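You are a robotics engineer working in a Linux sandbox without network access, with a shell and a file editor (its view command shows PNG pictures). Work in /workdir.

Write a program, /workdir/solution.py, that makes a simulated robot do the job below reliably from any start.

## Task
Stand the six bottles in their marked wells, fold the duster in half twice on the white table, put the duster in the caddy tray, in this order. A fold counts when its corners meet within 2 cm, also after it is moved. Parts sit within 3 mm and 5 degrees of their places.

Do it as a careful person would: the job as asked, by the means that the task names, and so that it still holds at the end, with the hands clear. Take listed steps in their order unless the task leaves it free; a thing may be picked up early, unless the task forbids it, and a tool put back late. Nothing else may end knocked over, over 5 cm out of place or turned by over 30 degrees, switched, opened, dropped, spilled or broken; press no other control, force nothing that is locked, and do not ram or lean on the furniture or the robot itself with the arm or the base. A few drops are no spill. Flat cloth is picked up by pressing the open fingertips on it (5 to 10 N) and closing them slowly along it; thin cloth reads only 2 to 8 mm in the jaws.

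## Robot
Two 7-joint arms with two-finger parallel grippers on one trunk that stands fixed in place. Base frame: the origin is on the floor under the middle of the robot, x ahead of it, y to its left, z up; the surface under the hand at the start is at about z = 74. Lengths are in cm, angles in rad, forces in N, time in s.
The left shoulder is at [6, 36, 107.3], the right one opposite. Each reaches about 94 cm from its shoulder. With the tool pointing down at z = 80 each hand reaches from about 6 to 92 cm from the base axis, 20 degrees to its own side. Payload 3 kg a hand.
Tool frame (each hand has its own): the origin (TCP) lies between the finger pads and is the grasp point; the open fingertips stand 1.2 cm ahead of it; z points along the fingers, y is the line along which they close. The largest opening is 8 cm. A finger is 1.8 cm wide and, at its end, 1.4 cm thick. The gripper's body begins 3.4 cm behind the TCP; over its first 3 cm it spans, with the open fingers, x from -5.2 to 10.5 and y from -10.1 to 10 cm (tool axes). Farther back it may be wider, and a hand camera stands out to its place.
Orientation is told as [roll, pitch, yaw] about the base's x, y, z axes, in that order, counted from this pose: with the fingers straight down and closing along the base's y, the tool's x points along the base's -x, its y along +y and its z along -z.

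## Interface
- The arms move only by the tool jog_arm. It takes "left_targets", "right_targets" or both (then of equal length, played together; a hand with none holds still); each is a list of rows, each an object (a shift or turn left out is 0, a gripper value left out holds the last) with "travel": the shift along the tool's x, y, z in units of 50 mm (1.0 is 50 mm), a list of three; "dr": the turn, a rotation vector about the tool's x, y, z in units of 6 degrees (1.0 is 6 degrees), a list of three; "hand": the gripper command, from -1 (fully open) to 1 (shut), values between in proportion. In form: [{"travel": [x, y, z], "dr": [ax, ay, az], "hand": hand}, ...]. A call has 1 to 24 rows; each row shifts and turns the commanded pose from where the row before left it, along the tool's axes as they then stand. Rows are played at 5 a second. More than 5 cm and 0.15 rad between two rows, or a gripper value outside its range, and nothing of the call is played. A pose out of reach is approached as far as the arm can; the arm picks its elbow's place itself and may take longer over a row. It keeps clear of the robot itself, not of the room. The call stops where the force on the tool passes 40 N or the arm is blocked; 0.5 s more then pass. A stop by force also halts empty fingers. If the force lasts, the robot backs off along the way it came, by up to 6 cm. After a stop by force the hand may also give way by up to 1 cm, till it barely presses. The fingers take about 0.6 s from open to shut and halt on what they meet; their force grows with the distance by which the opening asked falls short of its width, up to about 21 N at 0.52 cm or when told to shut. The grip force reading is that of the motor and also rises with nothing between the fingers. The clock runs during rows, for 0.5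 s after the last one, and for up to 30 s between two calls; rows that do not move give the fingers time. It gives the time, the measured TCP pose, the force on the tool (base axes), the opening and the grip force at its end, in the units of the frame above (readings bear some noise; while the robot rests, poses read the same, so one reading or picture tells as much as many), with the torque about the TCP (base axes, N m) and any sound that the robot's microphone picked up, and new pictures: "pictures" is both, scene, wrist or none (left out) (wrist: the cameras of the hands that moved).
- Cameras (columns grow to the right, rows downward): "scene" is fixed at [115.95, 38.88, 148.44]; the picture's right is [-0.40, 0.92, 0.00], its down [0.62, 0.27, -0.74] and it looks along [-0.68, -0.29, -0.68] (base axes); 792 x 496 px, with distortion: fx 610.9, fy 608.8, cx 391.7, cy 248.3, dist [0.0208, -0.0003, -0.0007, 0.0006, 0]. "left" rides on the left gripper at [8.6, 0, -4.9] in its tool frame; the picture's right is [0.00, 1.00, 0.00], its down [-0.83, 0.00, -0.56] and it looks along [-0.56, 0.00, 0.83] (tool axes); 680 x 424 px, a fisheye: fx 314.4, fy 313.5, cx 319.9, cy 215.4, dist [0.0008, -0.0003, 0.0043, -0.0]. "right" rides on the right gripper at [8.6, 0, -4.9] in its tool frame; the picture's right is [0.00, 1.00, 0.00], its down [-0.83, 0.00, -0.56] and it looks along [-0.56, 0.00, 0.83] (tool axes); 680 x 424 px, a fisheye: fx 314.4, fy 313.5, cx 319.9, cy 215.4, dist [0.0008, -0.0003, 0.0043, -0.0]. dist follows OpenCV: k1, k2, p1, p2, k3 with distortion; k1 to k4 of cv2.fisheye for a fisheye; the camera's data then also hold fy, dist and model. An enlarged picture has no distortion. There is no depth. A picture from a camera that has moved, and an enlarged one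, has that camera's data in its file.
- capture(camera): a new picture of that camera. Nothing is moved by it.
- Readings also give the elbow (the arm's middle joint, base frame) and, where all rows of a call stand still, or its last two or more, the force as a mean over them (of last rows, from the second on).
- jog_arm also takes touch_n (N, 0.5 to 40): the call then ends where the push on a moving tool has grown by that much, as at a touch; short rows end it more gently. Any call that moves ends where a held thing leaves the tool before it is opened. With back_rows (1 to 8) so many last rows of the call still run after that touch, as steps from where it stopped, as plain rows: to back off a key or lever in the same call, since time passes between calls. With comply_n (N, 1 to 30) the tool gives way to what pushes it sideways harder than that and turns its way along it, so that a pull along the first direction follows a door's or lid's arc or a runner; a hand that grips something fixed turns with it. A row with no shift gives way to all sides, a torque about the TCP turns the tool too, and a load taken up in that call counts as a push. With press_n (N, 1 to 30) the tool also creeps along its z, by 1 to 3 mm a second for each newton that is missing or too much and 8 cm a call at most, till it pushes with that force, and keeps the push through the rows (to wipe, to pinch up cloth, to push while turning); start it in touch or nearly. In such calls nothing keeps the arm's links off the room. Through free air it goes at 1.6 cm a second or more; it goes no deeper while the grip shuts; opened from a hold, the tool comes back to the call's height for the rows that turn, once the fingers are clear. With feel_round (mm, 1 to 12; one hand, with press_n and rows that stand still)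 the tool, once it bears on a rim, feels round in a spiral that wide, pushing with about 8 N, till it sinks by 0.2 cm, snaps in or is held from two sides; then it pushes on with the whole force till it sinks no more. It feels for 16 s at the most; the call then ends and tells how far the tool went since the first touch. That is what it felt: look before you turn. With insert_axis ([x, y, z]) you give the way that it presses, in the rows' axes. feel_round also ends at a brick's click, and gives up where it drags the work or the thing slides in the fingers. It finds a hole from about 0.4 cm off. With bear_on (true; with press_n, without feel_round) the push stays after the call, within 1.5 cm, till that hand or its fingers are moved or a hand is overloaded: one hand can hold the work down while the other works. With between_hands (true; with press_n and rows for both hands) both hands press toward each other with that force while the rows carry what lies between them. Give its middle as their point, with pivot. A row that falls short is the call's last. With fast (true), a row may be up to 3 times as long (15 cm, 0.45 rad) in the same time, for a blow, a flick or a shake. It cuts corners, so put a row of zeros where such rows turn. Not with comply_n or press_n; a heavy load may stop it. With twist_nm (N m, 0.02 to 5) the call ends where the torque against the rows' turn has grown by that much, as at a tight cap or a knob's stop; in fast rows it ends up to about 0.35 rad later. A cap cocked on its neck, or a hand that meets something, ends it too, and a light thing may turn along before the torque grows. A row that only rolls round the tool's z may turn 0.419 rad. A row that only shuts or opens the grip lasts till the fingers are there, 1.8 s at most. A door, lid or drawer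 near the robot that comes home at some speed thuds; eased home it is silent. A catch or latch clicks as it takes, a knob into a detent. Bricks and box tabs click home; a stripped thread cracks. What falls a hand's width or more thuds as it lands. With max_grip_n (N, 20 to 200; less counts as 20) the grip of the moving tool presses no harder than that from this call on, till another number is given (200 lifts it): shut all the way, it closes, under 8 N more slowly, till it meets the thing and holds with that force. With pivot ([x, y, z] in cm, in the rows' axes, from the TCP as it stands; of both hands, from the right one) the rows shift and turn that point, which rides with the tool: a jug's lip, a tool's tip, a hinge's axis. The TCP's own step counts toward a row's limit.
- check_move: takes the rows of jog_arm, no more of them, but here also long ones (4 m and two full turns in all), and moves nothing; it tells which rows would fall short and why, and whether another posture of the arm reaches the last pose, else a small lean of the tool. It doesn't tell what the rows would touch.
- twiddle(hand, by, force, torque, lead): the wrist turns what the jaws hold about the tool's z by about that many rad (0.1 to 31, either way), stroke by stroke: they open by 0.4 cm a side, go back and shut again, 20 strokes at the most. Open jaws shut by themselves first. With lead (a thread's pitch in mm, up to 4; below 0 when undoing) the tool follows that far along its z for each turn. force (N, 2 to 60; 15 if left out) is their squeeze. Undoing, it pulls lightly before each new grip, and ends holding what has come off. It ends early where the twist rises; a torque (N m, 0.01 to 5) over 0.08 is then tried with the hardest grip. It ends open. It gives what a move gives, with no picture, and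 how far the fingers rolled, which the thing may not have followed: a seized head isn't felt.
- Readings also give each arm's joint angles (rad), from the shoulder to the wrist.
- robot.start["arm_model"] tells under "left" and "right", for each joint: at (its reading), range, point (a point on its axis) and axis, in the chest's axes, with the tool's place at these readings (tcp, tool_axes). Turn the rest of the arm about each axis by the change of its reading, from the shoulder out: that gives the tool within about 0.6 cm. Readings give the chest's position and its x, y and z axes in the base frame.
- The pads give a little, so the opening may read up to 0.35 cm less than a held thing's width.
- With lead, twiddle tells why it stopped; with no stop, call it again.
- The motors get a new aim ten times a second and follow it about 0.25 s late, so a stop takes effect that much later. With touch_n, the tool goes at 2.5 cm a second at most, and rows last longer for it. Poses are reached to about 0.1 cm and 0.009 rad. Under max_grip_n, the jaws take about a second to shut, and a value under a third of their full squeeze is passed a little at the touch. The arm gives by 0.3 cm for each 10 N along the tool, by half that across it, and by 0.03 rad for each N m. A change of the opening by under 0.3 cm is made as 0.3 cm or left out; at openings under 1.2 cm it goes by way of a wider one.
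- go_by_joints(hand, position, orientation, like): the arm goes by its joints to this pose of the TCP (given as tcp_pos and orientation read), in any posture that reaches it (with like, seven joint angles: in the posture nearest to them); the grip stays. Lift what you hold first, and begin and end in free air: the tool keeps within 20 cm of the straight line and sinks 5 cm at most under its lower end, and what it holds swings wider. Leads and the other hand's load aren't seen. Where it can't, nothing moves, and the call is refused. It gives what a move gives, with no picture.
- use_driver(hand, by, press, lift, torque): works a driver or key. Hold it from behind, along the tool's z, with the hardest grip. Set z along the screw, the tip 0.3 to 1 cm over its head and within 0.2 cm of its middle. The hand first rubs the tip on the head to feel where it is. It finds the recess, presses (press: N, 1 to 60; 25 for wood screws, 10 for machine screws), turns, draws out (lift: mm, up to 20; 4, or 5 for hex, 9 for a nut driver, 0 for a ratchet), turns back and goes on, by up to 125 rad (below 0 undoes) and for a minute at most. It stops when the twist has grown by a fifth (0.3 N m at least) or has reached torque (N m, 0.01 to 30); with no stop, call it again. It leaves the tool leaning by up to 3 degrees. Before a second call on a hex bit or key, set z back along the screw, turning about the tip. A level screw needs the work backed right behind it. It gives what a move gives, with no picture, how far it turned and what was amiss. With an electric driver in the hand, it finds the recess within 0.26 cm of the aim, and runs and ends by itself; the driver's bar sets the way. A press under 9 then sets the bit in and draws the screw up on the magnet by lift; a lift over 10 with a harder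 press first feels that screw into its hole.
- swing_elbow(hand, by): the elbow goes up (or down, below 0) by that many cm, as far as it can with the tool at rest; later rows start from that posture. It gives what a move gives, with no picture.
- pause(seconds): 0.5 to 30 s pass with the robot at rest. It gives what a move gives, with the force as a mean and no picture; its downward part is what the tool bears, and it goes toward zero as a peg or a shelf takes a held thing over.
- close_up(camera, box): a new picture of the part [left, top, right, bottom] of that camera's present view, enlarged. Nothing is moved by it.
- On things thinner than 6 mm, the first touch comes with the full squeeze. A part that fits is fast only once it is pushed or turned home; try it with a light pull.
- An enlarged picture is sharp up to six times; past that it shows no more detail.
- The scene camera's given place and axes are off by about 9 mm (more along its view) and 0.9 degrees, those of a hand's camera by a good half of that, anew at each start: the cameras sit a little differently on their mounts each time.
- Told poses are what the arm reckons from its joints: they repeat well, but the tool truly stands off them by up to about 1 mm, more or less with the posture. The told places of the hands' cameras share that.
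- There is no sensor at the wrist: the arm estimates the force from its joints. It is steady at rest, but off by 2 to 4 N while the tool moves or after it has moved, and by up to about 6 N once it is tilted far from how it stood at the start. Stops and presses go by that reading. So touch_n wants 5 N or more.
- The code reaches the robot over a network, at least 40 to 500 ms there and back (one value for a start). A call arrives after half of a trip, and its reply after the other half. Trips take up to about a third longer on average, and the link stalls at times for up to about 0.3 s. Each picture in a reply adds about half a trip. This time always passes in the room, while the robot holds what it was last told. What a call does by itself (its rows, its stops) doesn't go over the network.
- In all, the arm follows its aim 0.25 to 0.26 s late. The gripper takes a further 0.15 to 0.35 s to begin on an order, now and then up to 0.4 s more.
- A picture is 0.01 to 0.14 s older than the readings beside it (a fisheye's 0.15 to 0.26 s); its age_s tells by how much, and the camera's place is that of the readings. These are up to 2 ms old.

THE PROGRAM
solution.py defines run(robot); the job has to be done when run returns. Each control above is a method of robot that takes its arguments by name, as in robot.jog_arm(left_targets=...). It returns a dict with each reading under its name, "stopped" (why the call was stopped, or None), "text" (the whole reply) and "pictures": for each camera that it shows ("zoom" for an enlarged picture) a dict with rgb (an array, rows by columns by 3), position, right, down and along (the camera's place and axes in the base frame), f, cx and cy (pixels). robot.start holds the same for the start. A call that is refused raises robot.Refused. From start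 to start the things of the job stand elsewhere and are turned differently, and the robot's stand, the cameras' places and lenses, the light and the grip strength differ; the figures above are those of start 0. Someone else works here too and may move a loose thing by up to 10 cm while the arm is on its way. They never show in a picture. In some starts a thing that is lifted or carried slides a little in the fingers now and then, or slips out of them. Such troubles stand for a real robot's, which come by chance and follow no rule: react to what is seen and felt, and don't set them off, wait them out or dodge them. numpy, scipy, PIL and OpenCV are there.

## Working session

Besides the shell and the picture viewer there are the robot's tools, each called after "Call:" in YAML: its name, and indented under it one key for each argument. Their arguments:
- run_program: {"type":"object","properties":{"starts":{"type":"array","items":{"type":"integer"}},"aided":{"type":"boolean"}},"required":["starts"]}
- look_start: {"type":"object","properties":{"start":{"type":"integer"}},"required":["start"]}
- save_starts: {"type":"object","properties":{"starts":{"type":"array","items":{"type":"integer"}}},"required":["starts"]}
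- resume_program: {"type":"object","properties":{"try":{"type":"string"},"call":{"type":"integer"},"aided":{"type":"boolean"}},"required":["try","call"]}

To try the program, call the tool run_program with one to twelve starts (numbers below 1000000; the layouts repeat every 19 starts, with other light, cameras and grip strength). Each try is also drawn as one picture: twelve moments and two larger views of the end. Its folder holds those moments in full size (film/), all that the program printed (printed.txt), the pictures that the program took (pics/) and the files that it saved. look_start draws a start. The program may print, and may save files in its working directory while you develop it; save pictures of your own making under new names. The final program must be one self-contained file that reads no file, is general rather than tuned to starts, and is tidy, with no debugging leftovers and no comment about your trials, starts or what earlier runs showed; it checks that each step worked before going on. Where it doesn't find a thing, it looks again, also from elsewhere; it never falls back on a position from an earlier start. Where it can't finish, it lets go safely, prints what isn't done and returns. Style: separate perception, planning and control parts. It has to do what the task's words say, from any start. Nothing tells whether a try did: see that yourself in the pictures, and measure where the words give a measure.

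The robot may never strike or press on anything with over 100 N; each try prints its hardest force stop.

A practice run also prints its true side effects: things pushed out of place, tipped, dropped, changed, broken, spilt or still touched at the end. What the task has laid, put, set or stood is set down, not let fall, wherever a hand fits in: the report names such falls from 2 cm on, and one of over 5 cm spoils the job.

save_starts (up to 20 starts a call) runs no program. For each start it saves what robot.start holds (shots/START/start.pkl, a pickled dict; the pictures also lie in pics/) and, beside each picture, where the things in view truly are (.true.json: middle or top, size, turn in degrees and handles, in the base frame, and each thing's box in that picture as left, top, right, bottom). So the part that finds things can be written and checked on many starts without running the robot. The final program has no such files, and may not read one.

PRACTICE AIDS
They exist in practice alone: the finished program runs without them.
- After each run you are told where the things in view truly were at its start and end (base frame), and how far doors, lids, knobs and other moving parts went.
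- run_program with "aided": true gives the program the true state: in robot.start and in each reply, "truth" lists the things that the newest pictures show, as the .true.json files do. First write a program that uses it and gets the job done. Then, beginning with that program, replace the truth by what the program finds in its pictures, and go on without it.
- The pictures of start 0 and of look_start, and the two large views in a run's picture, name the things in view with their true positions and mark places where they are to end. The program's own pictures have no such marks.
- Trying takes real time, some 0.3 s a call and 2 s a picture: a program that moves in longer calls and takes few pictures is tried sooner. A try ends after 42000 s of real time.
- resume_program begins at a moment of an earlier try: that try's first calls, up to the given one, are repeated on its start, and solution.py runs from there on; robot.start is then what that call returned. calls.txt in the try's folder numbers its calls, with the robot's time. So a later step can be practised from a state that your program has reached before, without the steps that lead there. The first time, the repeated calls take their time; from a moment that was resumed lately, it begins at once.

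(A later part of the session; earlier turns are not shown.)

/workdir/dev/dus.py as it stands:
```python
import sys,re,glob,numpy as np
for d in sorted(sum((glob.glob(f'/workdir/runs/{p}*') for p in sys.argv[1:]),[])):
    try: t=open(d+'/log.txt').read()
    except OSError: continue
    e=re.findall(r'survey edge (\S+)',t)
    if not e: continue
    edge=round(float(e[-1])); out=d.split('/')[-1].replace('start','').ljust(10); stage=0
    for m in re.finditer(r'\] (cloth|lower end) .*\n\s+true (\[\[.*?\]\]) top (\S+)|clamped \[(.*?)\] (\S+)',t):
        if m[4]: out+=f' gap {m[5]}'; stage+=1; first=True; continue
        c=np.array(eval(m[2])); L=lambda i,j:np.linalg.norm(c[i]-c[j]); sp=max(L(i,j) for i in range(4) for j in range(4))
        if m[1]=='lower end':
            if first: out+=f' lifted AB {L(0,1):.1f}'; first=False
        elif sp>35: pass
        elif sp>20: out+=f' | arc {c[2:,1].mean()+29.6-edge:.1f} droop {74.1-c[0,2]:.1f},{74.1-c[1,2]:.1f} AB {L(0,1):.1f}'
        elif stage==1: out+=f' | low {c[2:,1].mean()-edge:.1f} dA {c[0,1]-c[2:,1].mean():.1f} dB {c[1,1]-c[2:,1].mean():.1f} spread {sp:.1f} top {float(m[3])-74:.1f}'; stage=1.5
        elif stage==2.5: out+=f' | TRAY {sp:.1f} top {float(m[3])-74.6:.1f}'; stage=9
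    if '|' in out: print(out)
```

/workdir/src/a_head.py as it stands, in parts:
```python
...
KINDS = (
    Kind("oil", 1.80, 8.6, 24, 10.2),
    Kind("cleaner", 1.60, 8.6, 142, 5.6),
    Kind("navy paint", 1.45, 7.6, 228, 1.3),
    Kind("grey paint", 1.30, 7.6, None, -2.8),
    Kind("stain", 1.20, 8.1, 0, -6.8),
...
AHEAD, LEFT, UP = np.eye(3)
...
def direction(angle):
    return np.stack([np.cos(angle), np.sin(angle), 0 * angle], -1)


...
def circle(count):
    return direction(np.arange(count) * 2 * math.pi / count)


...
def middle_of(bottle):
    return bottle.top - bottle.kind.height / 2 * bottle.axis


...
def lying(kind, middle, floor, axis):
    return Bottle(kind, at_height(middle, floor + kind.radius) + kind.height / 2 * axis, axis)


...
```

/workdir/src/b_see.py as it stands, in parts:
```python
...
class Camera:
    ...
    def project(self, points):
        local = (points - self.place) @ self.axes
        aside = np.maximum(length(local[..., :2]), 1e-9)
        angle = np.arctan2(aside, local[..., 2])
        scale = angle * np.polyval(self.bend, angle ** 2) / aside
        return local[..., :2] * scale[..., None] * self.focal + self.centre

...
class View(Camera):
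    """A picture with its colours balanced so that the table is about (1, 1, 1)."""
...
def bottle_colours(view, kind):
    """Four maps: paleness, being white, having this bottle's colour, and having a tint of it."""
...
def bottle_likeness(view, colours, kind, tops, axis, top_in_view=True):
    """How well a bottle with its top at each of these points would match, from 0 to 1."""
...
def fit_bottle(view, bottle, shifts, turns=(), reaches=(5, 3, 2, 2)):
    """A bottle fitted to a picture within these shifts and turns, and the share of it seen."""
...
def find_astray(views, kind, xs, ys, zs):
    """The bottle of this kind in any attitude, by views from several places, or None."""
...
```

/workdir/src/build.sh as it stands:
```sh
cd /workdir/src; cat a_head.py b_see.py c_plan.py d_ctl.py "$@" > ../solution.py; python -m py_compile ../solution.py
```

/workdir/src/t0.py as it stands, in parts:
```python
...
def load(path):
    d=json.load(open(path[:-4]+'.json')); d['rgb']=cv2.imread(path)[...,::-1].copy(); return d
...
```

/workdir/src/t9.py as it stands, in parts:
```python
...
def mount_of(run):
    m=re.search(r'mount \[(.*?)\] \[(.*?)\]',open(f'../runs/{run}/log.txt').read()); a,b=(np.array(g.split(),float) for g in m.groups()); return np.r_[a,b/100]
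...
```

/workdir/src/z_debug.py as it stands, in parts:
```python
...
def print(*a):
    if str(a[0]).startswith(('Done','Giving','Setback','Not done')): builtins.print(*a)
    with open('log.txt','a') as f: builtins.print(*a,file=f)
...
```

Call:
run_program:
  starts: [100,101,102,103,104,105,106,107,108,109,110,111]
  aided: true

```text
start 100: the program ran to its end; ended at 383 s after 187 calls; force stops 0; side effects: none; picture: runs/046_start100/film.png
truly, at the start (base frame, cm): wood oil bottle middle [63.3, 29.2, 78.3], turned 92.0 degrees; door cleaner bottle middle [70.6, 33.0, 78.3], turned 158.0 degrees; navy paint bottle middle [42.2, 33.4, 77.8], turned 171.0 degrees; grey paint bottle middle [88.7, 34.4, 77.8], turned -22.0 degrees; cherry stain bottle middle [33.5, 34.9, 78.0], turned -100.0 degrees; wood glue bottle middle [48.9, 30.4, 78.3], turned 173.0 degrees; duster middle [74.5, 8.6, 74.1], its own corners [[89.1, 23.3, 74.1], [59.8, 23.3, 74.2], [59.6, -6.4, 74.1], [89.4, -6.3, 74.2]], 100% lying open; white table top [84.0, 4.0, 74.0], turned -180.0 degrees; caddy tray top [39.5, 10.9, 74.6], turned -180.0 degrees; leaflet middle [51.2, -18.7, 87.3], turned 179.0 degrees; care caddy middle [39.5, 13.3, 75.5], turned -180.0 degrees
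truly, at the end (base frame, cm): wood oil bottle middle [49.6, 23.8, 78.9], turned 92.0 degrees; door cleaner bottle middle [45.2, 23.7, 78.9], turned 158.0 degrees; navy paint bottle middle [40.9, 23.8, 78.4], turned -174.0 degrees; grey paint bottle middle [36.7, 23.7, 78.4], turned -22.0 degrees; cherry stain bottle middle [32.7, 23.8, 78.6], turned -101.0 degrees; wood glue bottle middle [28.9, 23.7, 78.9], turned 143.0 degrees; duster middle [39.1, 10.8, 75.0], its own corners [[46.5, 17.8, 75.0], [46.4, 17.6, 75.3], [45.8, 17.7, 74.7], [46.4, 17.6, 74.9]], 25% lying open; white table top [84.0, 4.0, 74.0], turned -180.0 degrees; caddy tray top [39.5, 10.9, 74.6], turned -180.0 degrees; leaflet middle [51.2, -18.7, 87.3], turned 179.0 degrees; care caddy middle [39.5, 13.3, 75.5], turned -180.0 degrees
truly, parts that move: brown mailer right inner wall turns from 90 (shut) to 0 (open) degrees: 0 at the start, 0 to 0 on the way, 0 at the end; brown mailer right wall top turns from 90 (shut) to 0 (open) degrees: 0 at the start, 0 to 0 on the way, 0 at the end; brown mailer right front ear turns from 90 (shut) to 0 (open) degrees: -0 at the start, -0 to -0 on the way, -0 at the end; brown mailer right outer wall turns from 90 (shut) to 0 (open) degrees: -0 at the start, -0 to -0 on the way, -0 at the end; brown mailer right back ear turns from 90 (shut) to 0 (open) degrees: 0 at the start, 0 to 0 on the way, 0 at the end; brown mailer front wall turns from 90 (shut) to 0 (open) degrees: 0 at the start, 0 to 0 on the way, 0 at the end; brown mailer right lid wing turns from 90 (shut) to 0 (open) degrees: 0 at the start, 0 to 0 on the way, 0 at the end
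Done: the bottles stand in their wells and the folded duster lies in the tray.

start 101: the program ran to its end; ended at 353 s after 175 calls; force stops 0; side effects: none; picture: runs/046_start101/film.png
truly, at the start (base frame, cm): wood oil bottle middle [34.9, 21.8, 78.3], turned -55.0 degrees; door cleaner bottle middle [84.0, 22.0, 78.3], turned -142.0 degrees; navy paint bottle middle [44.2, 21.5, 77.8], turned 180.0 degrees; grey paint bottle middle [68.6, 20.3, 77.8], turned -175.0 degrees; cherry stain bottle middle [58.1, 20.8, 78.0], turned 145.0 degrees; wood glue bottle middle [53.4, 22.5, 78.3], turned 162.0 degrees; duster middle [73.6, -0.4, 74.1], its own corners [[86.1, 16.2, 74.1], [57.1, 12.2, 74.2], [60.9, -17.2, 74.1], [90.4, -13.2, 74.2]], 100% lying open; white table top [84.0, -6.0, 74.0], turned -180.0 degrees; caddy tray top [39.5, 0.9, 74.6], turned -180.0 degrees; leaflet middle [52.3, -28.6, 87.3], turned 177.0 degrees; care caddy middle [39.5, 3.3, 75.5], turned -180.0 degrees
truly, at the end (base frame, cm): wood oil bottle middle [49.7, 13.8, 78.9], turned -56.0 degrees; door cleaner bottle middle [45.0, 13.8, 78.9], turned -143.0 degrees; navy paint bottle middle [40.8, 13.8, 78.4], turned 180.0 degrees; grey paint bottle middle [36.6, 13.9, 78.4], turned -174.0 degrees; cherry stain bottle middle [32.6, 13.7, 78.6], turned 146.0 degrees; wood glue bottle middle [28.7, 13.8, 78.9], turned -108.0 degrees; duster middle [38.9, 0.7, 75.0], its own corners [[46.2, 7.7, 75.0], [45.9, 7.6, 75.3], [45.5, 7.9, 74.7], [46.0, 7.6, 74.8]], 27% lying open; white table top [84.0, -6.0, 74.0], turned -180.0 degrees; caddy tray top [39.5, 0.9, 74.6], turned -180.0 degrees; leaflet middle [52.3, -28.6, 87.3], turned 177.0 degrees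; care caddy middle [39.5, 3.3, 75.5], turned -180.0 degrees
truly, parts that move: brown mailer right inner wall turns from 90 (shut) to 0 (open) degrees: 0 at the start, 0 to 0 on the way, 0 at the end; brown mailer right wall top turns from 90 (shut) to 0 (open) degrees: 0 at the start, 0 to 0 on the way, 0 at the end; brown mailer right front ear turns from 90 (shut) to 0 (open) degrees: -0 at the start, -0 to -0 on the way, -0 at the end; brown mailer right outer wall turns from 90 (shut) to 0 (open) degrees: -0 at the start, -0 to -0 on the way, -0 at the end; brown mailer right back ear turns from 90 (shut) to 0 (open) degrees: 0 at the start, 0 to 0 on the way, 0 at the end; brown mailer front wall turns from 90 (shut) to 0 (open) degrees: 0 at the start, 0 to 0 on the way, 0 at the end; brown mailer right lid wing turns from 90 (shut) to 0 (open) degrees: 0 at the start, 0 to 0 on the way, 0 at the end
Done: the bottles stand in their wells and the folded duster lies in the tray.

start 102: the program ran to its end; ended at 331 s after 166 calls; force stops 0; side effects: none; picture: runs/046_start102/film.png
truly, at the start (base frame, cm): wood oil bottle middle [57.2, 13.3, 78.3], turned -175.0 degrees; door cleaner bottle middle [69.8, 17.0, 78.3], turned -132.0 degrees; navy paint bottle middle [42.8, 16.6, 77.8], turned -74.0 degrees; grey paint bottle middle [58.4, 18.6, 77.8], turned 62.0 degrees; cherry stain bottle middle [63.4, 16.7, 78.0], turned -177.0 degrees; wood glue bottle middle [48.2, 19.1, 78.3], turned -170.0 degrees; duster middle [73.3, -5.1, 74.1], its own corners [[83.8, 12.8, 74.1], [55.4, 5.4, 74.2], [62.7, -23.3, 74.1], [91.5, -15.8, 74.2]], 100% lying open; white table top [84.0, -11.0, 74.0], turned -180.0 degrees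; caddy tray top [39.5, -4.1, 74.6], turned -180.0 degrees; leaflet middle [49.3, -31.9, 87.3], turned 172.0 degrees; care caddy middle [39.5, -1.7, 75.5], turned -180.0 degrees
truly, at the end (base frame, cm): wood oil bottle middle [49.6, 8.8, 78.9], turned 155.0 degrees; door cleaner bottle middle [45.1, 8.9, 78.9], turned -132.0 degrees; navy paint bottle middle [40.8, 8.9, 78.4], turned -75.0 degrees; grey paint bottle middle [36.7, 8.8, 78.4], turned 61.0 degrees; cherry stain bottle middle [32.7, 8.9, 78.6], turned -177.0 degrees; wood glue bottle middle [28.8, 8.8, 78.9], turned -169.0 degrees; duster middle [38.3, -4.4, 75.0], its own corners [[45.7, 2.5, 75.1], [45.6, 2.3, 75.3], [45.1, 2.3, 74.7], [45.6, 2.4, 74.9]], 26% lying open; white table top [84.0, -11.0, 74.0], turned -180.0 degrees; caddy tray top [39.5, -4.1, 74.6], turned -180.0 degrees; leaflet middle [49.3, -31.9, 87.3], turned 172.0 degrees
truly, parts that move: brown mailer right inner wall turns from 90 (shut) to 0 (open) degrees: 0 at the start, 0 to 0 on the way, 0 at the end; brown mailer right wall top turns from 90 (shut) to 0 (open) degrees: 0 at the start, 0 to 0 on the way, 0 at the end; brown mailer right front ear turns from 90 (shut) to 0 (open) degrees: -0 at the start, -0 to -0 on the way, -0 at the end; brown mailer right outer wall turns from 90 (shut) to 0 (open) degrees: -0 at the start, -0 to -0 on the way, -0 at the end; brown mailer right back ear turns from 90 (shut) to 0 (open) degrees: 0 at the start, 0 to 0 on the way, 0 at the end; brown mailer right lid wing turns from 90 (shut) to 0 (open) degrees: 0 at the start, 0 to 0 on the way, 0 at the end
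Done: the bottles stand in their wells and the folded duster lies in the tray.

start 103: the program ran to its end; ended at 351 s after 173 calls; force stops 0; side effects: none; picture: runs/046_start103/film.png
truly, at the start (base frame, cm): wood oil bottle middle [66.0, 21.0, 78.3], turned 144.0 degrees; door cleaner bottle middle [83.8, 19.0, 78.3], turned 2.0 degrees; navy paint bottle middle [35.8, 20.8, 77.8], turned 168.0 degrees; grey paint bottle middle [81.1, 24.3, 77.8], turned 74.0 degrees; cherry stain bottle middle [44.6, 20.6, 78.0], turned -162.0 degrees; wood glue bottle middle [49.7, 19.8, 78.3], turned 180.0 degrees; duster middle [73.2, 0.3, 74.1], its own corners [[88.2, 14.6, 74.1], [58.9, 15.4, 74.2], [57.9, -14.3, 74.1], [87.7, -15.0, 74.2]], 100% lying open; white table top [84.0, -6.0, 74.0], turned -180.0 degrees; caddy tray top [39.5, 0.8, 74.6], turned -180.0 degrees; leaflet middle [58.6, -28.0, 87.3], turned -176.0 degrees; care caddy middle [39.5, 3.3, 75.5], turned -180.0 degrees
truly, at the end (base frame, cm): wood oil bottle middle [49.7, 13.8, 78.9], turned 146.0 degrees; door cleaner bottle middle [45.1, 13.7, 78.9], turned 11.0 degrees; navy paint bottle middle [40.8, 13.9, 78.4], turned 169.0 degrees; grey paint bottle middle [36.7, 13.8, 78.4], turned 14.0 degrees; cherry stain bottle middle [32.7, 13.7, 78.6], turned -163.0 degrees; wood glue bottle middle [28.7, 13.8, 78.9], turned 180.0 degrees; duster middle [39.2, 1.0, 75.0], its own corners [[46.6, 8.0, 75.0], [46.4, 7.8, 75.4], [45.8, 7.9, 74.7], [46.5, 7.7, 74.8]], 25% lying open; white table top [84.0, -6.0, 74.0], turned -180.0 degrees; caddy tray top [39.5, 0.8, 74.6], turned -180.0 degrees; leaflet middle [58.6, -28.0, 87.3], turned -176.0 degrees;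 care caddy middle [39.5, 3.3, 75.5], turned -180.0 degrees
truly, parts that move: brown mailer right inner wall turns from 90 (shut) to 0 (open) degrees: 0 at the start, 0 to 0 on the way, 0 at the end; brown mailer right wall top turns from 90 (shut) to 0 (open) degrees: 0 at the start, 0 to 0 on the way, 0 at the end; brown mailer right front ear turns from 90 (shut) to 0 (open) degrees: -0 at the start, -0 to -0 on the way, -0 at the end; brown mailer right outer wall turns from 90 (shut) to 0 (open) degrees: -0 at the start, -0 to -0 on the way, -0 at the end; brown mailer right back ear turns from 90 (shut) to 0 (open) degrees: 0 at the start, 0 to 0 on the way, 0 at the end; brown mailer right lid wing turns from 90 (shut) to 0 (open) degrees: 0 at the start, 0 to 0 on the way, 0 at the end
Done: the bottles stand in their wells and the folded duster lies in the tray.

start 104: the program ran to its end; ended at 203 s after 91 calls; force stops 0; side effects: none; picture: runs/046_start104/film.png
truly, at the start (base frame, cm): wood oil bottle middle [68.9, 19.7, 78.3], turned 131.0 degrees; door cleaner bottle middle [57.7, 18.7, 78.3], turned 80.0 degrees; navy paint bottle middle [34.9, 24.3, 77.8], turned 104.0 degrees; grey paint bottle middle [83.5, 20.7, 77.8], turned 9.0 degrees; cherry stain bottle middle [75.0, 22.3, 78.0], turned 157.0 degrees; wood glue bottle middle [52.5, 24.0, 78.3], turned -169.0 degrees; duster middle [69.3, -2.4, 74.1], its own corners [[83.7, 12.6, 74.1], [54.4, 12.0, 74.2], [54.7, -17.7, 74.1], [84.5, -17.0, 74.2]], 100% lying open; white table top [84.0, -6.0, 74.0], turned -180.0 degrees; caddy tray top [39.5, 0.8, 74.6], turned -180.0 degrees; leaflet middle [53.1, -28.0, 87.3], turned -176.0 degrees; care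 caddy middle [39.5, 3.3, 75.5], turned -180.0 degrees
truly, at the end (base frame, cm): wood oil bottle middle [68.9, 19.7, 78.3], turned 131.0 degrees; door cleaner bottle middle [57.7, 18.7, 78.3], turned 80.0 degrees; navy paint bottle middle [40.7, 13.8, 78.4], turned 102.0 degrees; grey paint bottle middle [80.8, 18.8, 75.3], turned -11.0 degrees; cherry stain bottle middle [75.0, 22.3, 78.0], turned 157.0 degrees; wood glue bottle middle [28.7, 13.8, 78.9], turned -169.0 degrees; duster middle [69.3, -2.4, 74.1], its own corners [[83.7, 12.6, 74.1], [54.4, 12.0, 74.2], [54.7, -17.7, 74.1], [84.5, -17.0, 74.2]], 100% lying open; white table top [84.0, -6.0, 74.0], turned -180.0 degrees; caddy tray top [39.5, 0.8, 74.6], turned 180.0 degrees; leaflet middle [53.1, -28.0, 87.3], turned -176.0 degrees; care caddy middle [39.5, 3.3, 75.5], turned 180.0 degrees; paint sample block middle [95.7, -4.5, 74.9], turned -87.0 degrees
truly, parts that move: brown mailer right inner wall turns from 90 (shut) to 0 (open) degrees: 0 at the start, 0 to 0 on the way, 0 at the end; brown mailer right wall top turns from 90 (shut) to 0 (open) degrees: 0 at the start, 0 to 0 on the way, 0 at the end; brown mailer right front ear turns from 90 (shut) to 0 (open) degrees: -0 at the start, -0 to -0 on the way, -0 at the end; brown mailer right outer wall turns from 90 (shut) to 0 (open) degrees: -0 at the start, -0 to -0 on the way, -0 at the end; brown mailer right back ear turns from 90 (shut) to 0 (open) degrees: 0 at the start, 0 to 0 on the way, 0 at the end; brown mailer front wall turns from 90 (shut) to 0 (open) degrees: 0 at the start, 0 to 0 on the way, 0 at the end
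Setback: the hand lost what it held
Setback: a pose was out of reach
Giving up, as a pose was out of reach.
Not done: standing the oil bottle in its well, standing the cleaner bottle in its well, standing the grey paint bottle in its well, standing the stain bottle in its well, the first fold, the second fold, putting the duster in the tray.

start 105: the program ran to its end; ended at 383 s after 187 calls; force stops 0; side effects: none; picture: runs/046_start105/film.png
truly, at the start (base frame, cm): wood oil bottle middle [54.4, 22.4, 78.3], turned -165.0 degrees; door cleaner bottle middle [72.7, 24.2, 78.3], turned -46.0 degrees; navy paint bottle middle [42.8, 24.2, 77.8], turned -32.0 degrees; grey paint bottle middle [88.8, 24.2, 77.8], turned 18.0 degrees; cherry stain bottle middle [63.9, 19.5, 78.0], turned 109.0 degrees; wood glue bottle middle [49.0, 23.1, 78.3], turned 174.0 degrees; duster middle [72.7, 0.3, 74.1], its own corners [[85.8, 16.4, 74.1], [56.7, 13.5, 74.2], [59.3, -16.0, 74.1], [89.0, -13.1, 74.2]], 100% lying open; white table top [84.0, -6.0, 74.0], turned -180.0 degrees; caddy tray top [39.5, 0.9, 74.6], turned -180.0 degrees; leaflet middle [56.7, -26.2, 87.3], turned -176.0 degrees; care caddy middle [39.5, 3.3, 75.5], turned -180.0 degrees
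truly, at the end (base frame, cm): wood oil bottle middle [49.6, 13.8, 78.9], turned -165.0 degrees; door cleaner bottle middle [45.0, 13.8, 78.9], turned -46.0 degrees; navy paint bottle middle [40.8, 13.7, 78.4], turned -16.0 degrees; grey paint bottle middle [36.7, 13.8, 78.4], turned 18.0 degrees; cherry stain bottle middle [32.7, 13.7, 78.6], turned 109.0 degrees; wood glue bottle middle [28.7, 13.7, 78.9], turned 174.0 degrees; duster middle [40.6, 0.6, 75.0], its own corners [[48.0, 7.5, 75.0], [48.0, 7.2, 75.4], [47.1, 7.6, 74.7], [48.1, 7.3, 74.8]], 26% lying open; white table top [84.0, -6.0, 74.0], turned -180.0 degrees; caddy tray top [39.5, 0.9, 74.6], turned -180.0 degrees; leaflet middle [56.7, -26.2, 87.3], turned -176.0 degrees; care caddy middle [39.5, 3.3, 75.5], turned -180.0 degrees
truly, parts that move: brown mailer right inner wall turns from 90 (shut) to 0 (open) degrees: 0 at the start, 0 to 0 on the way, 0 at the end; brown mailer right wall top turns from 90 (shut) to 0 (open) degrees: 0 at the start, 0 to 0 on the way, 0 at the end; brown mailer right front ear turns from 90 (shut) to 0 (open) degrees: -0 at the start, -0 to -0 on the way, -0 at the end; brown mailer right outer wall turns from 90 (shut) to 0 (open) degrees: -0 at the start, -0 to -0 on the way, -0 at the end; brown mailer right back ear turns from 90 (shut) to 0 (open) degrees: 0 at the start, 0 to 0 on the way, 0 at the end; brown mailer front wall turns from 90 (shut) to 0 (open) degrees: 0 at the start, 0 to 0 on the way, 0 at the end; brown mailer right lid wing turns from 90 (shut) to 0 (open) degrees: 0 at the start, 0 to 0 on the way, 0 at the end
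Done: the bottles stand in their wells and the folded duster lies in the tray.

start 106: the program ran to its end; ended at 352 s after 184 calls; force stops 0; side effects: none; picture: runs/046_start106/film.png
truly, at the start (base frame, cm): wood oil bottle middle [56.6, 15.1, 78.3], turned -170.0 degrees; door cleaner bottle middle [75.6, 9.4, 78.3], turned 102.0 degrees; navy paint bottle middle [40.8, 13.0, 77.8], turned 106.0 degrees; grey paint bottle middle [88.4, 8.9, 77.8], turned 64.0 degrees; cherry stain bottle middle [61.9, 11.5, 78.0], turned -32.0 degrees; wood glue bottle middle [49.0, 10.0, 78.3], turned 178.0 degrees; duster middle [73.0, -10.3, 74.1], its own corners [[89.1, 2.8, 74.1], [60.0, 5.9, 74.2], [56.6, -23.6, 74.1], [86.2, -26.7, 74.2]], 100% lying open; white table top [84.0, -16.0, 74.0], turned -180.0 degrees; caddy tray top [39.5, -9.1, 74.6], turned -180.0 degrees; leaflet middle [55.9, -39.7, 87.3], turned -179.0 degrees; care caddy middle [39.5, -6.7, 75.5], turned -180.0 degrees
truly, at the end (base frame, cm): wood oil bottle middle [49.6, 3.8, 78.9], turned -169.0 degrees; door cleaner bottle middle [45.0, 3.8, 78.9], turned 101.0 degrees; navy paint bottle middle [40.7, 3.8, 78.4], turned 99.0 degrees; grey paint bottle middle [36.6, 3.9, 78.4], turned 64.0 degrees; cherry stain bottle middle [32.7, 3.7, 78.6], turned -34.0 degrees; wood glue bottle middle [28.7, 3.8, 78.9], turned 178.0 degrees; duster middle [39.2, -9.2, 75.0], its own corners [[46.7, -2.3, 75.0], [46.5, -2.4, 75.3], [45.9, -2.4, 74.7], [46.8, -2.8, 74.8]], 26% lying open; white table top [84.0, -16.0, 74.0], turned -180.0 degrees; caddy tray top [39.5, -9.1, 74.6], turned -180.0 degrees; leaflet middle [55.9, -39.7, 87.3], turned -179.0 degrees
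truly, parts that move: brown mailer right inner wall turns from 90 (shut) to 0 (open) degrees: 0 at the start, 0 to 0 on the way, 0 at the end; brown mailer right wall top turns from 90 (shut) to 0 (open) degrees: 0 at the start, 0 to 0 on the way, 0 at the end; brown mailer right front ear turns from 90 (shut) to 0 (open) degrees: -0 at the start, -0 to -0 on the way, -0 at the end; brown mailer right outer wall turns from 90 (shut) to 0 (open) degrees: -0 at the start, -0 to -0 on the way, -0 at the end; brown mailer right back ear turns from 90 (shut) to 0 (open) degrees: 0 at the start, 0 to 0 on the way, 0 at the end; brown mailer right lid wing turns from 90 (shut) to 0 (open) degrees: 0 at the start, 0 to 0 on the way, 0 at the end; brown mailer front wall turns from 90 (shut) to 0 (open) degrees: 0 at the start, 0 to 0 on the way, 0 at the end
Done: the bottles stand in their wells and the folded duster lies in the tray.

start 107: the program ran to its end; ended at 333 s after 172 calls; force stops 0; side effects: none; picture: runs/046_start107/film.png
truly, at the start (base frame, cm): wood oil bottle middle [69.5, 11.6, 78.3], turned -85.0 degrees; door cleaner bottle middle [40.8, 10.9, 78.3], turned -34.0 degrees; navy paint bottle middle [26.0, 13.3, 77.8], turned -81.0 degrees; grey paint bottle middle [78.2, 13.1, 77.8], turned 18.0 degrees; cherry stain bottle middle [55.5, 12.4, 78.0], turned 68.0 degrees; wood glue bottle middle [50.5, 14.0, 78.3], turned -167.0 degrees; duster middle [74.6, -8.9, 74.1], its own corners [[88.7, 6.3, 74.1], [59.4, 5.3, 74.2], [60.3, -24.4, 74.1], [90.0, -23.3, 74.2]], 100% lying open; white table top [84.0, -16.0, 74.0], turned -180.0 degrees; caddy tray top [39.5, -9.1, 74.6], turned -180.0 degrees; leaflet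 middle [46.5, -38.5, 87.3], turned -177.0 degrees; care caddy middle [39.5, -6.7, 75.5], turned -180.0 degrees
truly, at the end (base frame, cm): wood oil bottle middle [49.6, 3.9, 78.9], turned -84.0 degrees; door cleaner bottle middle [45.0, 3.8, 78.9], turned -34.0 degrees; navy paint bottle middle [40.7, 3.8, 78.4], turned -81.0 degrees; grey paint bottle middle [36.6, 3.8, 78.4], turned 18.0 degrees; cherry stain bottle middle [32.6, 3.8, 78.6], turned 68.0 degrees; wood glue bottle middle [28.7, 3.8, 78.9], turned -168.0 degrees; duster middle [39.8, -9.1, 75.0], its own corners [[47.4, -2.3, 75.0], [47.3, -2.4, 75.3], [46.4, -2.3, 74.7], [47.3, -2.9, 74.8]], 26% lying open; white table top [84.0, -16.0, 74.0], turned -180.0 degrees; caddy tray top [39.5, -9.1, 74.6], turned -180.0 degrees; leaflet middle [46.5, -38.5, 87.3], turned -177.0 degrees
truly, parts that move: brown mailer right inner wall turns from 90 (shut) to 0 (open) degrees: 0 at the start, 0 to 0 on the way, 0 at the end; brown mailer right wall top turns from 90 (shut) to 0 (open) degrees: 0 at the start, 0 to 0 on the way, 0 at the end; brown mailer right front ear turns from 90 (shut) to 0 (open) degrees: -0 at the start, -0 to -0 on the way, -0 at the end; brown mailer right outer wall turns from 90 (shut) to 0 (open) degrees: -0 at the start, -0 to -0 on the way, -0 at the end; brown mailer right back ear turns from 90 (shut) to 0 (open) degrees: 0 at the start, 0 to 0 on the way, 0 at the end; brown mailer right lid wing turns from 90 (shut) to 0 (open) degrees: 0 at the start, 0 to 0 on the way, 0 at the end
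Done: the bottles stand in their wells and the folded duster lies in the tray.

start 108: the program ran to its end; ended at 419 s after 196 calls; force stops 0; side effects: none; picture: runs/046_start108/film.png
truly, at the start (base frame, cm): wood oil bottle middle [58.7, 18.7, 78.3], turned 179.0 degrees; door cleaner bottle middle [92.1, 19.4, 78.3], turned 148.0 degrees; navy paint bottle middle [33.7, 21.6, 77.8], turned -68.0 degrees; grey paint bottle middle [68.8, 22.1, 77.8], turned 62.0 degrees; cherry stain bottle middle [75.9, 22.3, 78.0], turned -144.0 degrees; wood glue bottle middle [40.8, 22.3, 78.3], turned 156.0 degrees; duster middle [71.9, -1.3, 74.1], its own corners [[88.2, 11.6, 74.1], [59.1, 15.0, 74.2], [55.3, -14.4, 74.1], [84.9, -17.9, 74.2]], 100% lying open; white table top [84.0, -6.0, 74.0], turned -180.0 degrees; caddy tray top [39.5, 0.9, 74.6], turned -180.0 degrees; leaflet middle [50.7, -27.3, 87.3], turned -177.0 degrees; care caddy middle [39.5, 3.3, 75.5], turned -180.0 degrees
truly, at the end (base frame, cm): wood oil bottle middle [49.5, 13.8, 78.9], turned 179.0 degrees; door cleaner bottle middle [44.9, 13.8, 78.9], turned 148.0 degrees; navy paint bottle middle [40.7, 13.8, 78.4], turned -68.0 degrees; grey paint bottle middle [36.5, 13.9, 78.4], turned 62.0 degrees; cherry stain bottle middle [32.5, 13.7, 78.6], turned -145.0 degrees; wood glue bottle middle [28.6, 13.8, 78.9], turned -173.0 degrees; duster middle [39.1, 1.2, 75.0], its own corners [[46.5, 8.2, 75.0], [46.3, 8.0, 75.3], [45.8, 8.0, 74.7], [46.3, 7.9, 74.8]], 26% lying open; white table top [84.0, -6.0, 74.0], turned -180.0 degrees; caddy tray top [39.5, 0.9, 74.6], turned -180.0 degrees; leaflet middle [50.7, -27.3, 87.3], turned -177.0 degrees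; care caddy middle [39.4, 3.3, 75.5], turned -180.0 degrees
truly, parts that move: brown mailer right inner wall turns from 90 (shut) to 0 (open) degrees: 0 at the start, 0 to 0 on the way, 0 at the end; brown mailer right wall top turns from 90 (shut) to 0 (open) degrees: 0 at the start, 0 to 0 on the way, 0 at the end; brown mailer right front ear turns from 90 (shut) to 0 (open) degrees: -0 at the start, -0 to -0 on the way, -0 at the end; brown mailer right outer wall turns from 90 (shut) to 0 (open) degrees: -0 at the start, -0 to -0 on the way, -0 at the end; brown mailer right back ear turns from 90 (shut) to 0 (open) degrees: 0 at the start, 0 to 0 on the way, 0 at the end; brown mailer front wall turns from 90 (shut) to 0 (open) degrees: 0 at the start, 0 to 0 on the way, 0 at the end; brown mailer right lid wing turns from 90 (shut) to 0 (open) degrees: 0 at the start, 0 to 0 on the way, 0 at the end
Done: the bottles stand in their wells and the folded duster lies in the tray.

start 109: the program ran to its end; ended at 371 s after 187 calls; force stops 0; side effects: none; picture: runs/046_start109/film.png
truly, at the start (base frame, cm): wood oil bottle middle [63.6, 22.1, 78.3], turned 143.0 degrees; door cleaner bottle middle [73.8, 19.8, 78.3], turned -166.0 degrees; navy paint bottle middle [36.5, 23.2, 77.8], turned 143.0 degrees; grey paint bottle middle [88.9, 16.3, 77.8], turned 62.0 degrees; cherry stain bottle middle [42.4, 19.6, 78.0], turned -120.0 degrees; wood glue bottle middle [56.0, 19.1, 78.3], turned -178.0 degrees; duster middle [71.7, -0.3, 74.1], its own corners [[88.5, 11.9, 74.1], [59.6, 16.6, 74.2], [54.6, -12.7, 74.1], [84.0, -17.4, 74.2]], 100% lying open; white table top [84.0, -6.0, 74.0], turned -180.0 degrees;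 caddy tray top [39.5, 0.9, 74.6], turned -180.0 degrees; leaflet middle [56.1, -26.9, 87.3], turned 174.0 degrees; care caddy middle [39.5, 3.3, 75.5], turned -180.0 degrees
truly, at the end (base frame, cm): wood oil bottle middle [49.6, 13.8, 78.9], turned 144.0 degrees; door cleaner bottle middle [45.0, 13.8, 78.9], turned -167.0 degrees; navy paint bottle middle [40.7, 13.8, 78.4], turned 113.0 degrees; grey paint bottle middle [36.7, 13.7, 78.4], turned 65.0 degrees; cherry stain bottle middle [32.6, 13.7, 78.6], turned -121.0 degrees; wood glue bottle middle [28.8, 13.8, 78.9], turned -177.0 degrees; duster middle [39.1, 0.7, 75.0], its own corners [[46.5, 7.7, 75.0], [46.4, 7.5, 75.4], [45.7, 7.5, 74.7], [46.4, 7.3, 74.8]], 26% lying open; white table top [84.0, -6.0, 74.0], turned -180.0 degrees; caddy tray top [39.5, 0.9, 74.6], turned -180.0 degrees; leaflet middle [56.1, -26.9, 87.3], turned 174.0 degrees; care caddy middle [39.5, 3.3, 75.5], turned -180.0 degrees
truly, parts that move: brown mailer right inner wall turns from 90 (shut) to 0 (open) degrees: 0 at the start, 0 to 0 on the way, 0 at the end; brown mailer right wall top turns from 90 (shut) to 0 (open) degrees: 0 at the start, 0 to 0 on the way, 0 at the end; brown mailer right front ear turns from 90 (shut) to 0 (open) degrees: -0 at the start, -0 to -0 on the way, -0 at the end; brown mailer right outer wall turns from 90 (shut) to 0 (open) degrees: -0 at the start, -0 to -0 on the way, -0 at the end; brown mailer right back ear turns from 90 (shut) to 0 (open) degrees: 0 at the start, 0 to 0 on the way, 0 at the end; brown mailer right lid wing turns from 90 (shut) to 0 (open) degrees: 0 at the start, 0 to 0 on the way, 0 at the end; brown mailer front wall turns from 90 (shut) to 0 (open) degrees: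 0 at the start, 0 to 0 on the way, 0 at the end
Done: the bottles stand in their wells and the folded duster lies in the tray.

start 110: the program ran to its end; ended at 345 s after 169 calls; force stops 0; side effects: none; picture: runs/046_start110/film.png
truly, at the start (base frame, cm): wood oil bottle middle [55.5, 15.2, 78.3], turned 144.0 degrees; door cleaner bottle middle [69.9, 11.8, 78.3], turned 178.0 degrees; navy paint bottle middle [44.4, 13.8, 77.8], turned 106.0 degrees; grey paint bottle middle [81.7, 12.7, 77.8], turned -19.0 degrees; cherry stain bottle middle [57.4, 9.0, 78.0], turned 132.0 degrees; wood glue bottle middle [48.9, 14.4, 78.3], turned -177.0 degrees; duster middle [72.5, -10.7, 74.1], its own corners [[85.7, 5.3, 74.1], [56.6, 2.6, 74.2], [59.0, -27.0, 74.1], [88.7, -24.2, 74.2]], 100% lying open; white table top [84.0, -16.0, 74.0], turned -180.0 degrees; caddy tray top [39.5, -9.1, 74.6], turned -180.0 degrees; leaflet middle [53.7, -37.7, 87.3], turned -176.0 degrees; care caddy middle [39.5, -6.7, 75.5], turned -180.0 degrees
truly, at the end (base frame, cm): wood oil bottle middle [49.6, 3.9, 78.9], turned 145.0 degrees; door cleaner bottle middle [45.0, 3.8, 78.9], turned 177.0 degrees; navy paint bottle middle [40.7, 3.8, 78.4], turned 105.0 degrees; grey paint bottle middle [36.6, 3.8, 78.4], turned 101.0 degrees; cherry stain bottle middle [32.6, 3.9, 78.6], turned 146.0 degrees; wood glue bottle middle [28.7, 3.8, 78.9], turned -176.0 degrees; duster middle [39.2, -9.3, 75.0], its own corners [[46.8, -2.7, 75.1], [46.4, -2.7, 75.4], [45.9, -2.4, 74.7], [46.2, -2.4, 74.9]], 26% lying open; white table top [84.0, -16.0, 74.0], turned -180.0 degrees; caddy tray top [39.5, -9.1, 74.6], turned -180.0 degrees; leaflet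 middle [53.7, -37.7, 87.3], turned -176.0 degrees
truly, parts that move: brown mailer right inner wall turns from 90 (shut) to 0 (open) degrees: 0 at the start, 0 to 0 on the way, 0 at the end; brown mailer right wall top turns from 90 (shut) to 0 (open) degrees: 0 at the start, 0 to 0 on the way, 0 at the end; brown mailer right front ear turns from 90 (shut) to 0 (open) degrees: -0 at the start, -0 to -0 on the way, -0 at the end; brown mailer right outer wall turns from 90 (shut) to 0 (open) degrees: -0 at the start, -0 to -0 on the way, -0 at the end; brown mailer right back ear turns from 90 (shut) to 0 (open) degrees: 0 at the start, 0 to 0 on the way, 0 at the end; brown mailer right lid wing turns from 90 (shut) to 0 (open) degrees: 0 at the start, 0 to 0 on the way, 0 at the end
Done: the bottles stand in their wells and the folded duster lies in the tray.

start 111: the program ran to its end; ended at 482 s after 230 calls; force stops 0; side effects: none; picture: runs/046_start111/film.png
truly, at the start (base frame, cm): wood oil bottle middle [71.4, 15.7, 78.3], turned 26.0 degrees; door cleaner bottle middle [88.6, 4.6, 78.3], turned -74.0 degrees; navy paint bottle middle [29.8, 15.8, 77.8], turned -5.0 degrees; grey paint bottle middle [83.3, 19.5, 77.8], turned -73.0 degrees; cherry stain bottle middle [65.8, 19.7, 78.0], turned 34.0 degrees; wood glue bottle middle [43.6, 15.7, 78.3], turned -173.0 degrees; duster middle [72.0, -5.6, 74.1], its own corners [[87.6, 7.7, 74.9], [58.8, 10.4, 74.2], [55.8, -19.1, 74.1], [85.4, -21.8, 74.2]], 100% lying open; white table top [84.0, -11.0, 74.0], turned -180.0 degrees; caddy tray top [39.5, -4.1, 74.6], turned -180.0 degrees; leaflet middle [47.9, -31.9, 87.3], turned -178.0 degrees; care caddy middle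 [39.5, -1.7, 75.5], turned -180.0 degrees
truly, at the end (base frame, cm): wood oil bottle middle [49.7, 8.8, 78.9], turned 26.0 degrees; door cleaner bottle middle [45.1, 8.9, 78.9], turned -76.0 degrees; navy paint bottle middle [40.8, 8.9, 78.4], turned -14.0 degrees; grey paint bottle middle [36.7, 8.8, 78.4], turned 50.0 degrees; cherry stain bottle middle [32.6, 8.8, 78.6], turned 10.0 degrees; wood glue bottle middle [28.8, 8.9, 78.9], turned 170.0 degrees; duster middle [38.9, -4.3, 75.0], its own corners [[46.4, 2.5, 75.0], [46.3, 2.3, 75.3], [45.5, 2.6, 74.7], [46.0, 2.5, 74.8]], 26% lying open; white table top [84.0, -11.0, 74.0], turned -180.0 degrees; caddy tray top [39.5, -4.1, 74.6], turned -180.0 degrees; leaflet middle [47.9, -31.9, 87.3], turned -178.0 degrees
truly, parts that move: brown mailer right inner wall turns from 90 (shut) to 0 (open) degrees: 0 at the start, 0 to 0 on the way, 0 at the end; brown mailer right wall top turns from 90 (shut) to 0 (open) degrees: 0 at the start, 0 to 0 on the way, 0 at the end; brown mailer right front ear turns from 90 (shut) to 0 (open) degrees: -0 at the start, -0 to -0 on the way, -0 at the end; brown mailer right outer wall turns from 90 (shut) to 0 (open) degrees: -0 at the start, -0 to -0 on the way, -0 at the end; brown mailer right back ear turns from 90 (shut) to 0 (open) degrees: 0 at the start, 0 to 0 on the way, 0 at the end; brown mailer right lid wing turns from 90 (shut) to 0 (open) degrees: 0 at the start, 0 to 0 on the way, 0 at the end
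Setback: the hand lost what it held
Done: the bottles stand in their wells and the folded duster lies in the tray.
```

```bash
cd /workdir; sed -n 9,60p runs/046_start104/log.txt | cut -c1-260; python dev/dus.py 046; grep -h "SETBACK\|HIT\|stop" runs/046_start1*/log.txt | cut -c1-150
```

```text
    glue [52.47 23.95 78.32] [0. 0. 1.] err [-0.03 -0.05  0.02] tilt 0
[47] sight navy paint (array([34.78, 24.3 , 78.82]), 'yaw', 0.0, 'z', array([ 0.,  0., -1.])) err [-0.12  0.    0.02] tilt 0
[54] inward [ 0. -5.] to 8.8
[56] took navy paint [-0.01 -0.02 -2.83] [-0.07 -0.03  4.77] 2.86 err [-0.08 -0.03  0.02] tilt 0
[60] held dtop [0.   0.02 0.  ] dfoot [0.   0.01 0.  ] err [-0.09 -0.    0.04] tilt 0 2.86
[70] lowered True [-0.02 -0.04 -2.37]
[77] sight grey paint (array([83.42, 20.72, 79.17]), 'yaw', 0.0, 'z', array([ 0.,  0., -1.])) err [-0.08  0.02  0.02] tilt 0
[84] inward [ -7.5  -12.99] to 20.3
[86]   stop stopped in row 8 (left hand): the held thing left the tool; the commanded pose is now the  [78.88 13.12 82.63] [0.7, -0.4, -0.9] 0.0
[86] SETBACK ('the hand lost what it held',) [(array([78.88, 13.12, 82.63]), [0.393, 1.002, -0.134, 1.154, 0.126, 0.997, 0.253], 0.0), (array([ 48.08, -37.9 , 111.99]), [0.112, -0.424, -0.14, 2.375, -0.061, 1.187, 0.009], 8.0)]
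Setback: the hand lost what it held
[92] rest left [ 49.95  34.   105.93] [0.297, -0.319, -0.239, 2.436, -0.087, 1.016, 0.115]
[126] wells 1 [39.42  3.29  0.   77.02]
[126] survey edge 28.04197955041659 [1.105, -0.485, -0.901, 2.866, -0.328, 0.562, -1.037]
    oil [69.   19.59 78.32] [0. 0. 1.] err [ 0.1  -0.11  0.02] tilt 0
    cleaner [57.58 18.65 78.32] [0. 0. 1.] err [-0.12 -0.05  0.02] tilt 0
    stain [75.16 22.3  78.07] [0. 0. 1.] err [ 0.16 -0.    0.07] tilt 0
    glue [52.45 23.92 78.32] [0. 0. 1.] err [-0.05 -0.08  0.02] tilt 0
    grey paint [ 56.05 -18.63  75.68] [-0.13 -0.85  0.52] err [-24.75 -37.43   0.38] tilt 90
[154] rest left [ 50.02  33.94 106.03] [0.618, -0.363, -0.543, 2.431, -0.213, 1.03, 0.211]
[154] rescue grey paint None
[159] sight glue (array([52.39, 23.95, 79.82]), 'yaw', 0.0, 'z', array([ 0.,  0., -1.])) err [-0.11 -0.05  0.02] tilt 0
[166] inward [-3.  -5.2] to 9.3
[168] took glue [-0.08 -0.02 -2.8 ] [-0.17  0.01  5.8 ] 1.58 err [-0.07  0.02  0.02] tilt 0
[172] held dtop [0.09 0.   3.06] dfoot [ 0.07 -0.28  3.06] err [-0.23  0.02  0.09] tilt 2 1.58
[182] lowered True [-0.08 -0.09 -2.3 ]
[185]   cannot follow [ 55.92 -19.47  76.2 ] 1.41 [ 0.05  0.29 -0.96]
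[185]   cannot follow [ 55.92 -19.47  76.2 ] 1.11 [ 0.13  0.27 -0.96]
[185] rescue grey paint (np.float64(1.5), array([ 55.92, -19.47,  76.2 ]), 1.41, array([ 0.,  0., -1.]), 4.0)
[196] SETBACK ('a pose was out of reach',) [(array([ 61.89, -17.91,  91.17]), [0.831, 1.241, -0.103, 0.469, -0.038, 1.573, -0.777], 3.49), (array([ 48.07, -37.9 , 112.01]), [0.112, -0.424, -0.138, 2.377, -0.061, 1.187, 0.007], 8.0)]
[199] SETBACK ('a pose was out of reach',) [(array([ 61.56, -17.58,  96.2 ]), [0.831, 1.222, -0.122, 0.375, -0.019, 1.676, -0.789], 3.49), (array([ 48.06, -37.9 , 112.02]), [0.112, -0.424, -0.138, 2.377, -0.061, 1.187, 0.007], 8.0)]
Setback: a pose was out of reach
[203] SETBACK ('a pose was out of reach',) [(array([ 61.34, -17.36,  98.88]), [0.838, 1.134, -0.124, 0.468, -0.023, 1.667, -0.792], 3.98), (array([ 48.06, -37.9 , 112.02]), [0.112, -0.424, -0.138, 2.375, -0.061, 1.187, 0.007], 8.0)]
Giving up, as a pose was out of reach.
Not done: standing the oil bottle in its well, standing the cleaner bottle in its well, standing the grey paint bottle in its well, standing the stain bottle in its well, the first fold, the second fold, putting the duster in the tray.
046_100    | arc 2.1 droop 0.4,0.7 AB 0.7 gap 0.28 lifted AB 1.1 | low -12.4 dA -0.2 dB 0.0 spread 0.9 top 1.7 gap 0.44 | TRAY 0.9 top 1.8
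046_101    | arc 2.1 droop 0.4,0.7 AB 0.6 gap 0.28 lifted AB 1.6 | low -11.8 dA -0.4 dB 0.1 spread 0.8 top 1.7 gap 0.62 | TRAY 0.8 top 1.4
046_102    | arc 2.2 droop 0.6,1.0 AB 0.6 gap 0.29 lifted AB 2.8 | low -12.2 dA -0.1 dB 0.2 spread 0.8 top 2.5 gap 0.47 | TRAY 0.8 top 1.6
046_103    | arc 1.9 droop 0.4,0.8 AB 0.6 gap 0.25 lifted AB 0.7 | low -12.4 dA -0.2 dB 0.4 spread 0.9 top 1.5 gap 0.41 | TRAY 0.9 top 1.8
046_105    | arc 1.9 droop 0.1,0.5 AB 0.7 gap 0.27 lifted AB 1.5 | low -12.2 dA -0.8 dB -0.8 spread 1.2 top 2.6 gap 0.68 | TRAY 1.2 top 1.6
046_106    | arc 2.3 droop 0.6,1.1 AB 0.9 gap 0.26 lifted AB 2.2 | low -12.2 dA -0.3 dB -0.2 spread 0.7 top 2.5 gap 0.57 | TRAY 1.0 top 1.6
046_107    | arc 2.0 droop 0.1,0.6 AB 0.9 gap 0.27 lifted AB 1.4 | low -12.2 dA -0.5 dB -0.3 spread 0.9 top 1.6 gap 0.42 | TRAY 1.1 top 2.0
046_108    | arc 2.1 droop 0.3,0.7 AB 0.8 gap 0.28 lifted AB 1.3 | low -11.8 dA -0.4 dB 0.1 spread 0.7 top 1.6 gap 0.44 | TRAY 0.8 top 1.6
046_109    | arc 2.1 droop 0.4,0.8 AB 0.8 gap 0.29 lifted AB 1.3 | low -12.3 dA -0.1 dB 0.1 spread 0.9 top 2.5 gap 0.47 | TRAY 1.0 top 2.0
046_110    | arc 2.0 droop 0.3,0.6 AB 0.6 gap 0.26 lifted AB 1.4 | low -11.8 dA -0.5 dB 0.0 spread 0.8 top 1.6 gap 0.43 | TRAY 1.0 top 1.7
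046_111    | arc 2.2 droop 0.6,0.9 AB 0.8 gap 0.29 lifted AB 2.3 | low -12.2 dA -0.4 dB 0.0 spread 0.9 top 2.5 gap 0.43 | TRAY 1.0 top 1.8
[212]   HIT [0.07 0.01 1.52]
[86]   stop stopped in row 8 (left hand): the held thing left the tool; the commanded pose is now the  [78.88 13.12 82.63] [0.7, -0.4, -0.9] 0.0
[86] SETBACK ('the hand lost what it held',) [(array([78.88, 13.12, 82.63]), [0.393, 1.002, -0.134, 1.154, 0.126, 0.997, 0.253], 0.0), (array([ 48.08,
[196] SETBACK ('a pose was out of reach',) [(array([ 61.89, -17.91,  91.17]), [0.831, 1.241, -0.103, 0.469, -0.038, 1.573, -0.777], 3.49), (array([ 48
[199] SETBACK ('a pose was out of reach',) [(array([ 61.56, -17.58,  96.2 ]), [0.831, 1.222, -0.122, 0.375, -0.019, 1.676, -0.789], 3.49), (array([ 48
[203] SETBACK ('a pose was out of reach',) [(array([ 61.34, -17.36,  98.88]), [0.838, 1.134, -0.124, 0.468, -0.023, 1.667, -0.792], 3.98), (array([ 48
[207]   HIT [-0.   -0.05  1.48]
[196]   HIT [-0.04  0.04  1.54]
[240]   HIT [0.01 0.09 1.42]
[202]   HIT [0.04 0.02 1.6 ]
[80]   stop stopped in row 8 (left hand): the held thing left the tool; the commanded pose is now the  [60.46 10.7  82.81] [-0.2, -1.3, -0.8] 0.0
[80] SETBACK ('the hand lost what it held',) [(array([60.46, 10.7 , 82.81]), [0.426, 0.52, 0.009, 2.025, -0.021, 0.599, -0.073], 0.0), (array([ 47.9 ,
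[169]   HIT [ 0.11 -0.09  2.2 ]
[316]   HIT [0.03 0.06 1.54]
```

```bash
cd /workdir/src; sh build.sh; ls ../runs/046_start104/pics | grep left.png | tr '\n' ' '; cat > t25.py <<'E'
from t9 import *
import json
run='046_start104'; m=mount_of(run); k=KINDS[3]
fs=[f for f in sorted(glob.glob(f'../runs/{run}/pics/*left.png'))[9:] if abs(json.load(open(f[:-4]+'.json'))['position'][2]-102)<1][:6]
views=[View(load(f),m) for f in fs]; print([f[-12:-9] for f in fs])
f0=S.fit_in_views
def spy(views,b):
    r=f0(views,b); print('cand',middle_of(b).round(1),b.axis.round(2),[bottle_likeness(v,bottle_colours(v,k),k,b.top[None],b.axis,False).round(2)[0] for v in views],r and [round(fit_bottle(v,r,[0.1*AHEAD,0.1*LEFT],[],(2,2))[1],2) for v in views]); spy.found.append(r); return None
spy.found=[]; S.fit_in_views=spy
find_astray(views,k,np.arange(18,102,.3),28.04+np.arange(-45,2,.3),74.02+np.arange(1,6,.35))
b=lying(k,np.array([80.8,18.8,0]),74,direction(0))
ims=[]
for f,v in zip(fs,views):
    im=cv2.imread(f)
    for p,c in ((np.array([56.05,-18.63,75.68]),(0,0,255)),(middle_of(b),(0,255,0))): cv2.circle(im,tuple(v.project(p).astype(int).tolist()),22,c,1)
    ims.append(im)
cv2.imwrite('../tmp/a.png',np.vstack([np.hstack(ims[i:i+2]) for i in (0,2,4)]))
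E
python t25.py
```

```text
000_left.png 005_left.png 008_left.png 010_left.png 013_left.png 016_left.png 019_left.png 021_left.png 024_left.png 027_left.png 032_left.png 036_left.png 048_left.png 053_left.png 061_left.png 064_left.png 066_left.png 069_left.png 071_left.png 074_left.png 077_left.png 082_left.png 087_left.png 091_left.png 104_left.png ['061', '064', '066', '069', '071', '074']
cand [ 21.5 -17.4  74.8] [-0.72 -0.67 -0.2 ] [np.float64(0.0), np.float64(1.0), np.float64(1.0), np.float64(0.33), np.float64(0.0), np.float64(0.0)] None
cand [ 56.1 -18.4  75.9] [-0.16 -0.9   0.4 ] [np.float64(0.95), np.float64(0.34), np.float64(0.0), np.float64(0.66), np.float64(0.0), np.float64(0.66)] [np.float64(0.59), np.float64(0.54), np.float64(0.0), np.float64(0.79), np.float64(0.24), np.float64(0.43)]
cand [80.6 18.8 75.3] [-0.17 -0.98 -0.01] [np.float64(0.0), np.float64(0.49), np.float64(1.0), np.float64(0.0), np.float64(1.0), np.float64(0.0)] [np.float64(0.67), np.float64(0.44), np.float64(0.86), np.float64(0.65), np.float64(1.0), np.float64(0.05)]
cand [ 21.5 -16.2  75. ] [-0.61 -0.78 -0.16] [np.float64(0.0), np.float64(1.0), np.float64(0.96), np.float64(0.35), np.float64(0.0), np.float64(0.0)] None
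cand [ 21.9 -15.4  77.1] [-0.53 -0.63 -0.56] [np.float64(0.0), np.float64(1.0), np.float64(1.0), np.float64(0.0), np.float64(0.0), np.float64(0.0)] None
cand [ 21.6 -17.2  77.1] [-0.48 -0.63 -0.61] [np.float64(0.0), np.float64(1.0), np.float64(1.0), np.float64(0.0), np.float64(0.0), np.float64(0.0)] None
```

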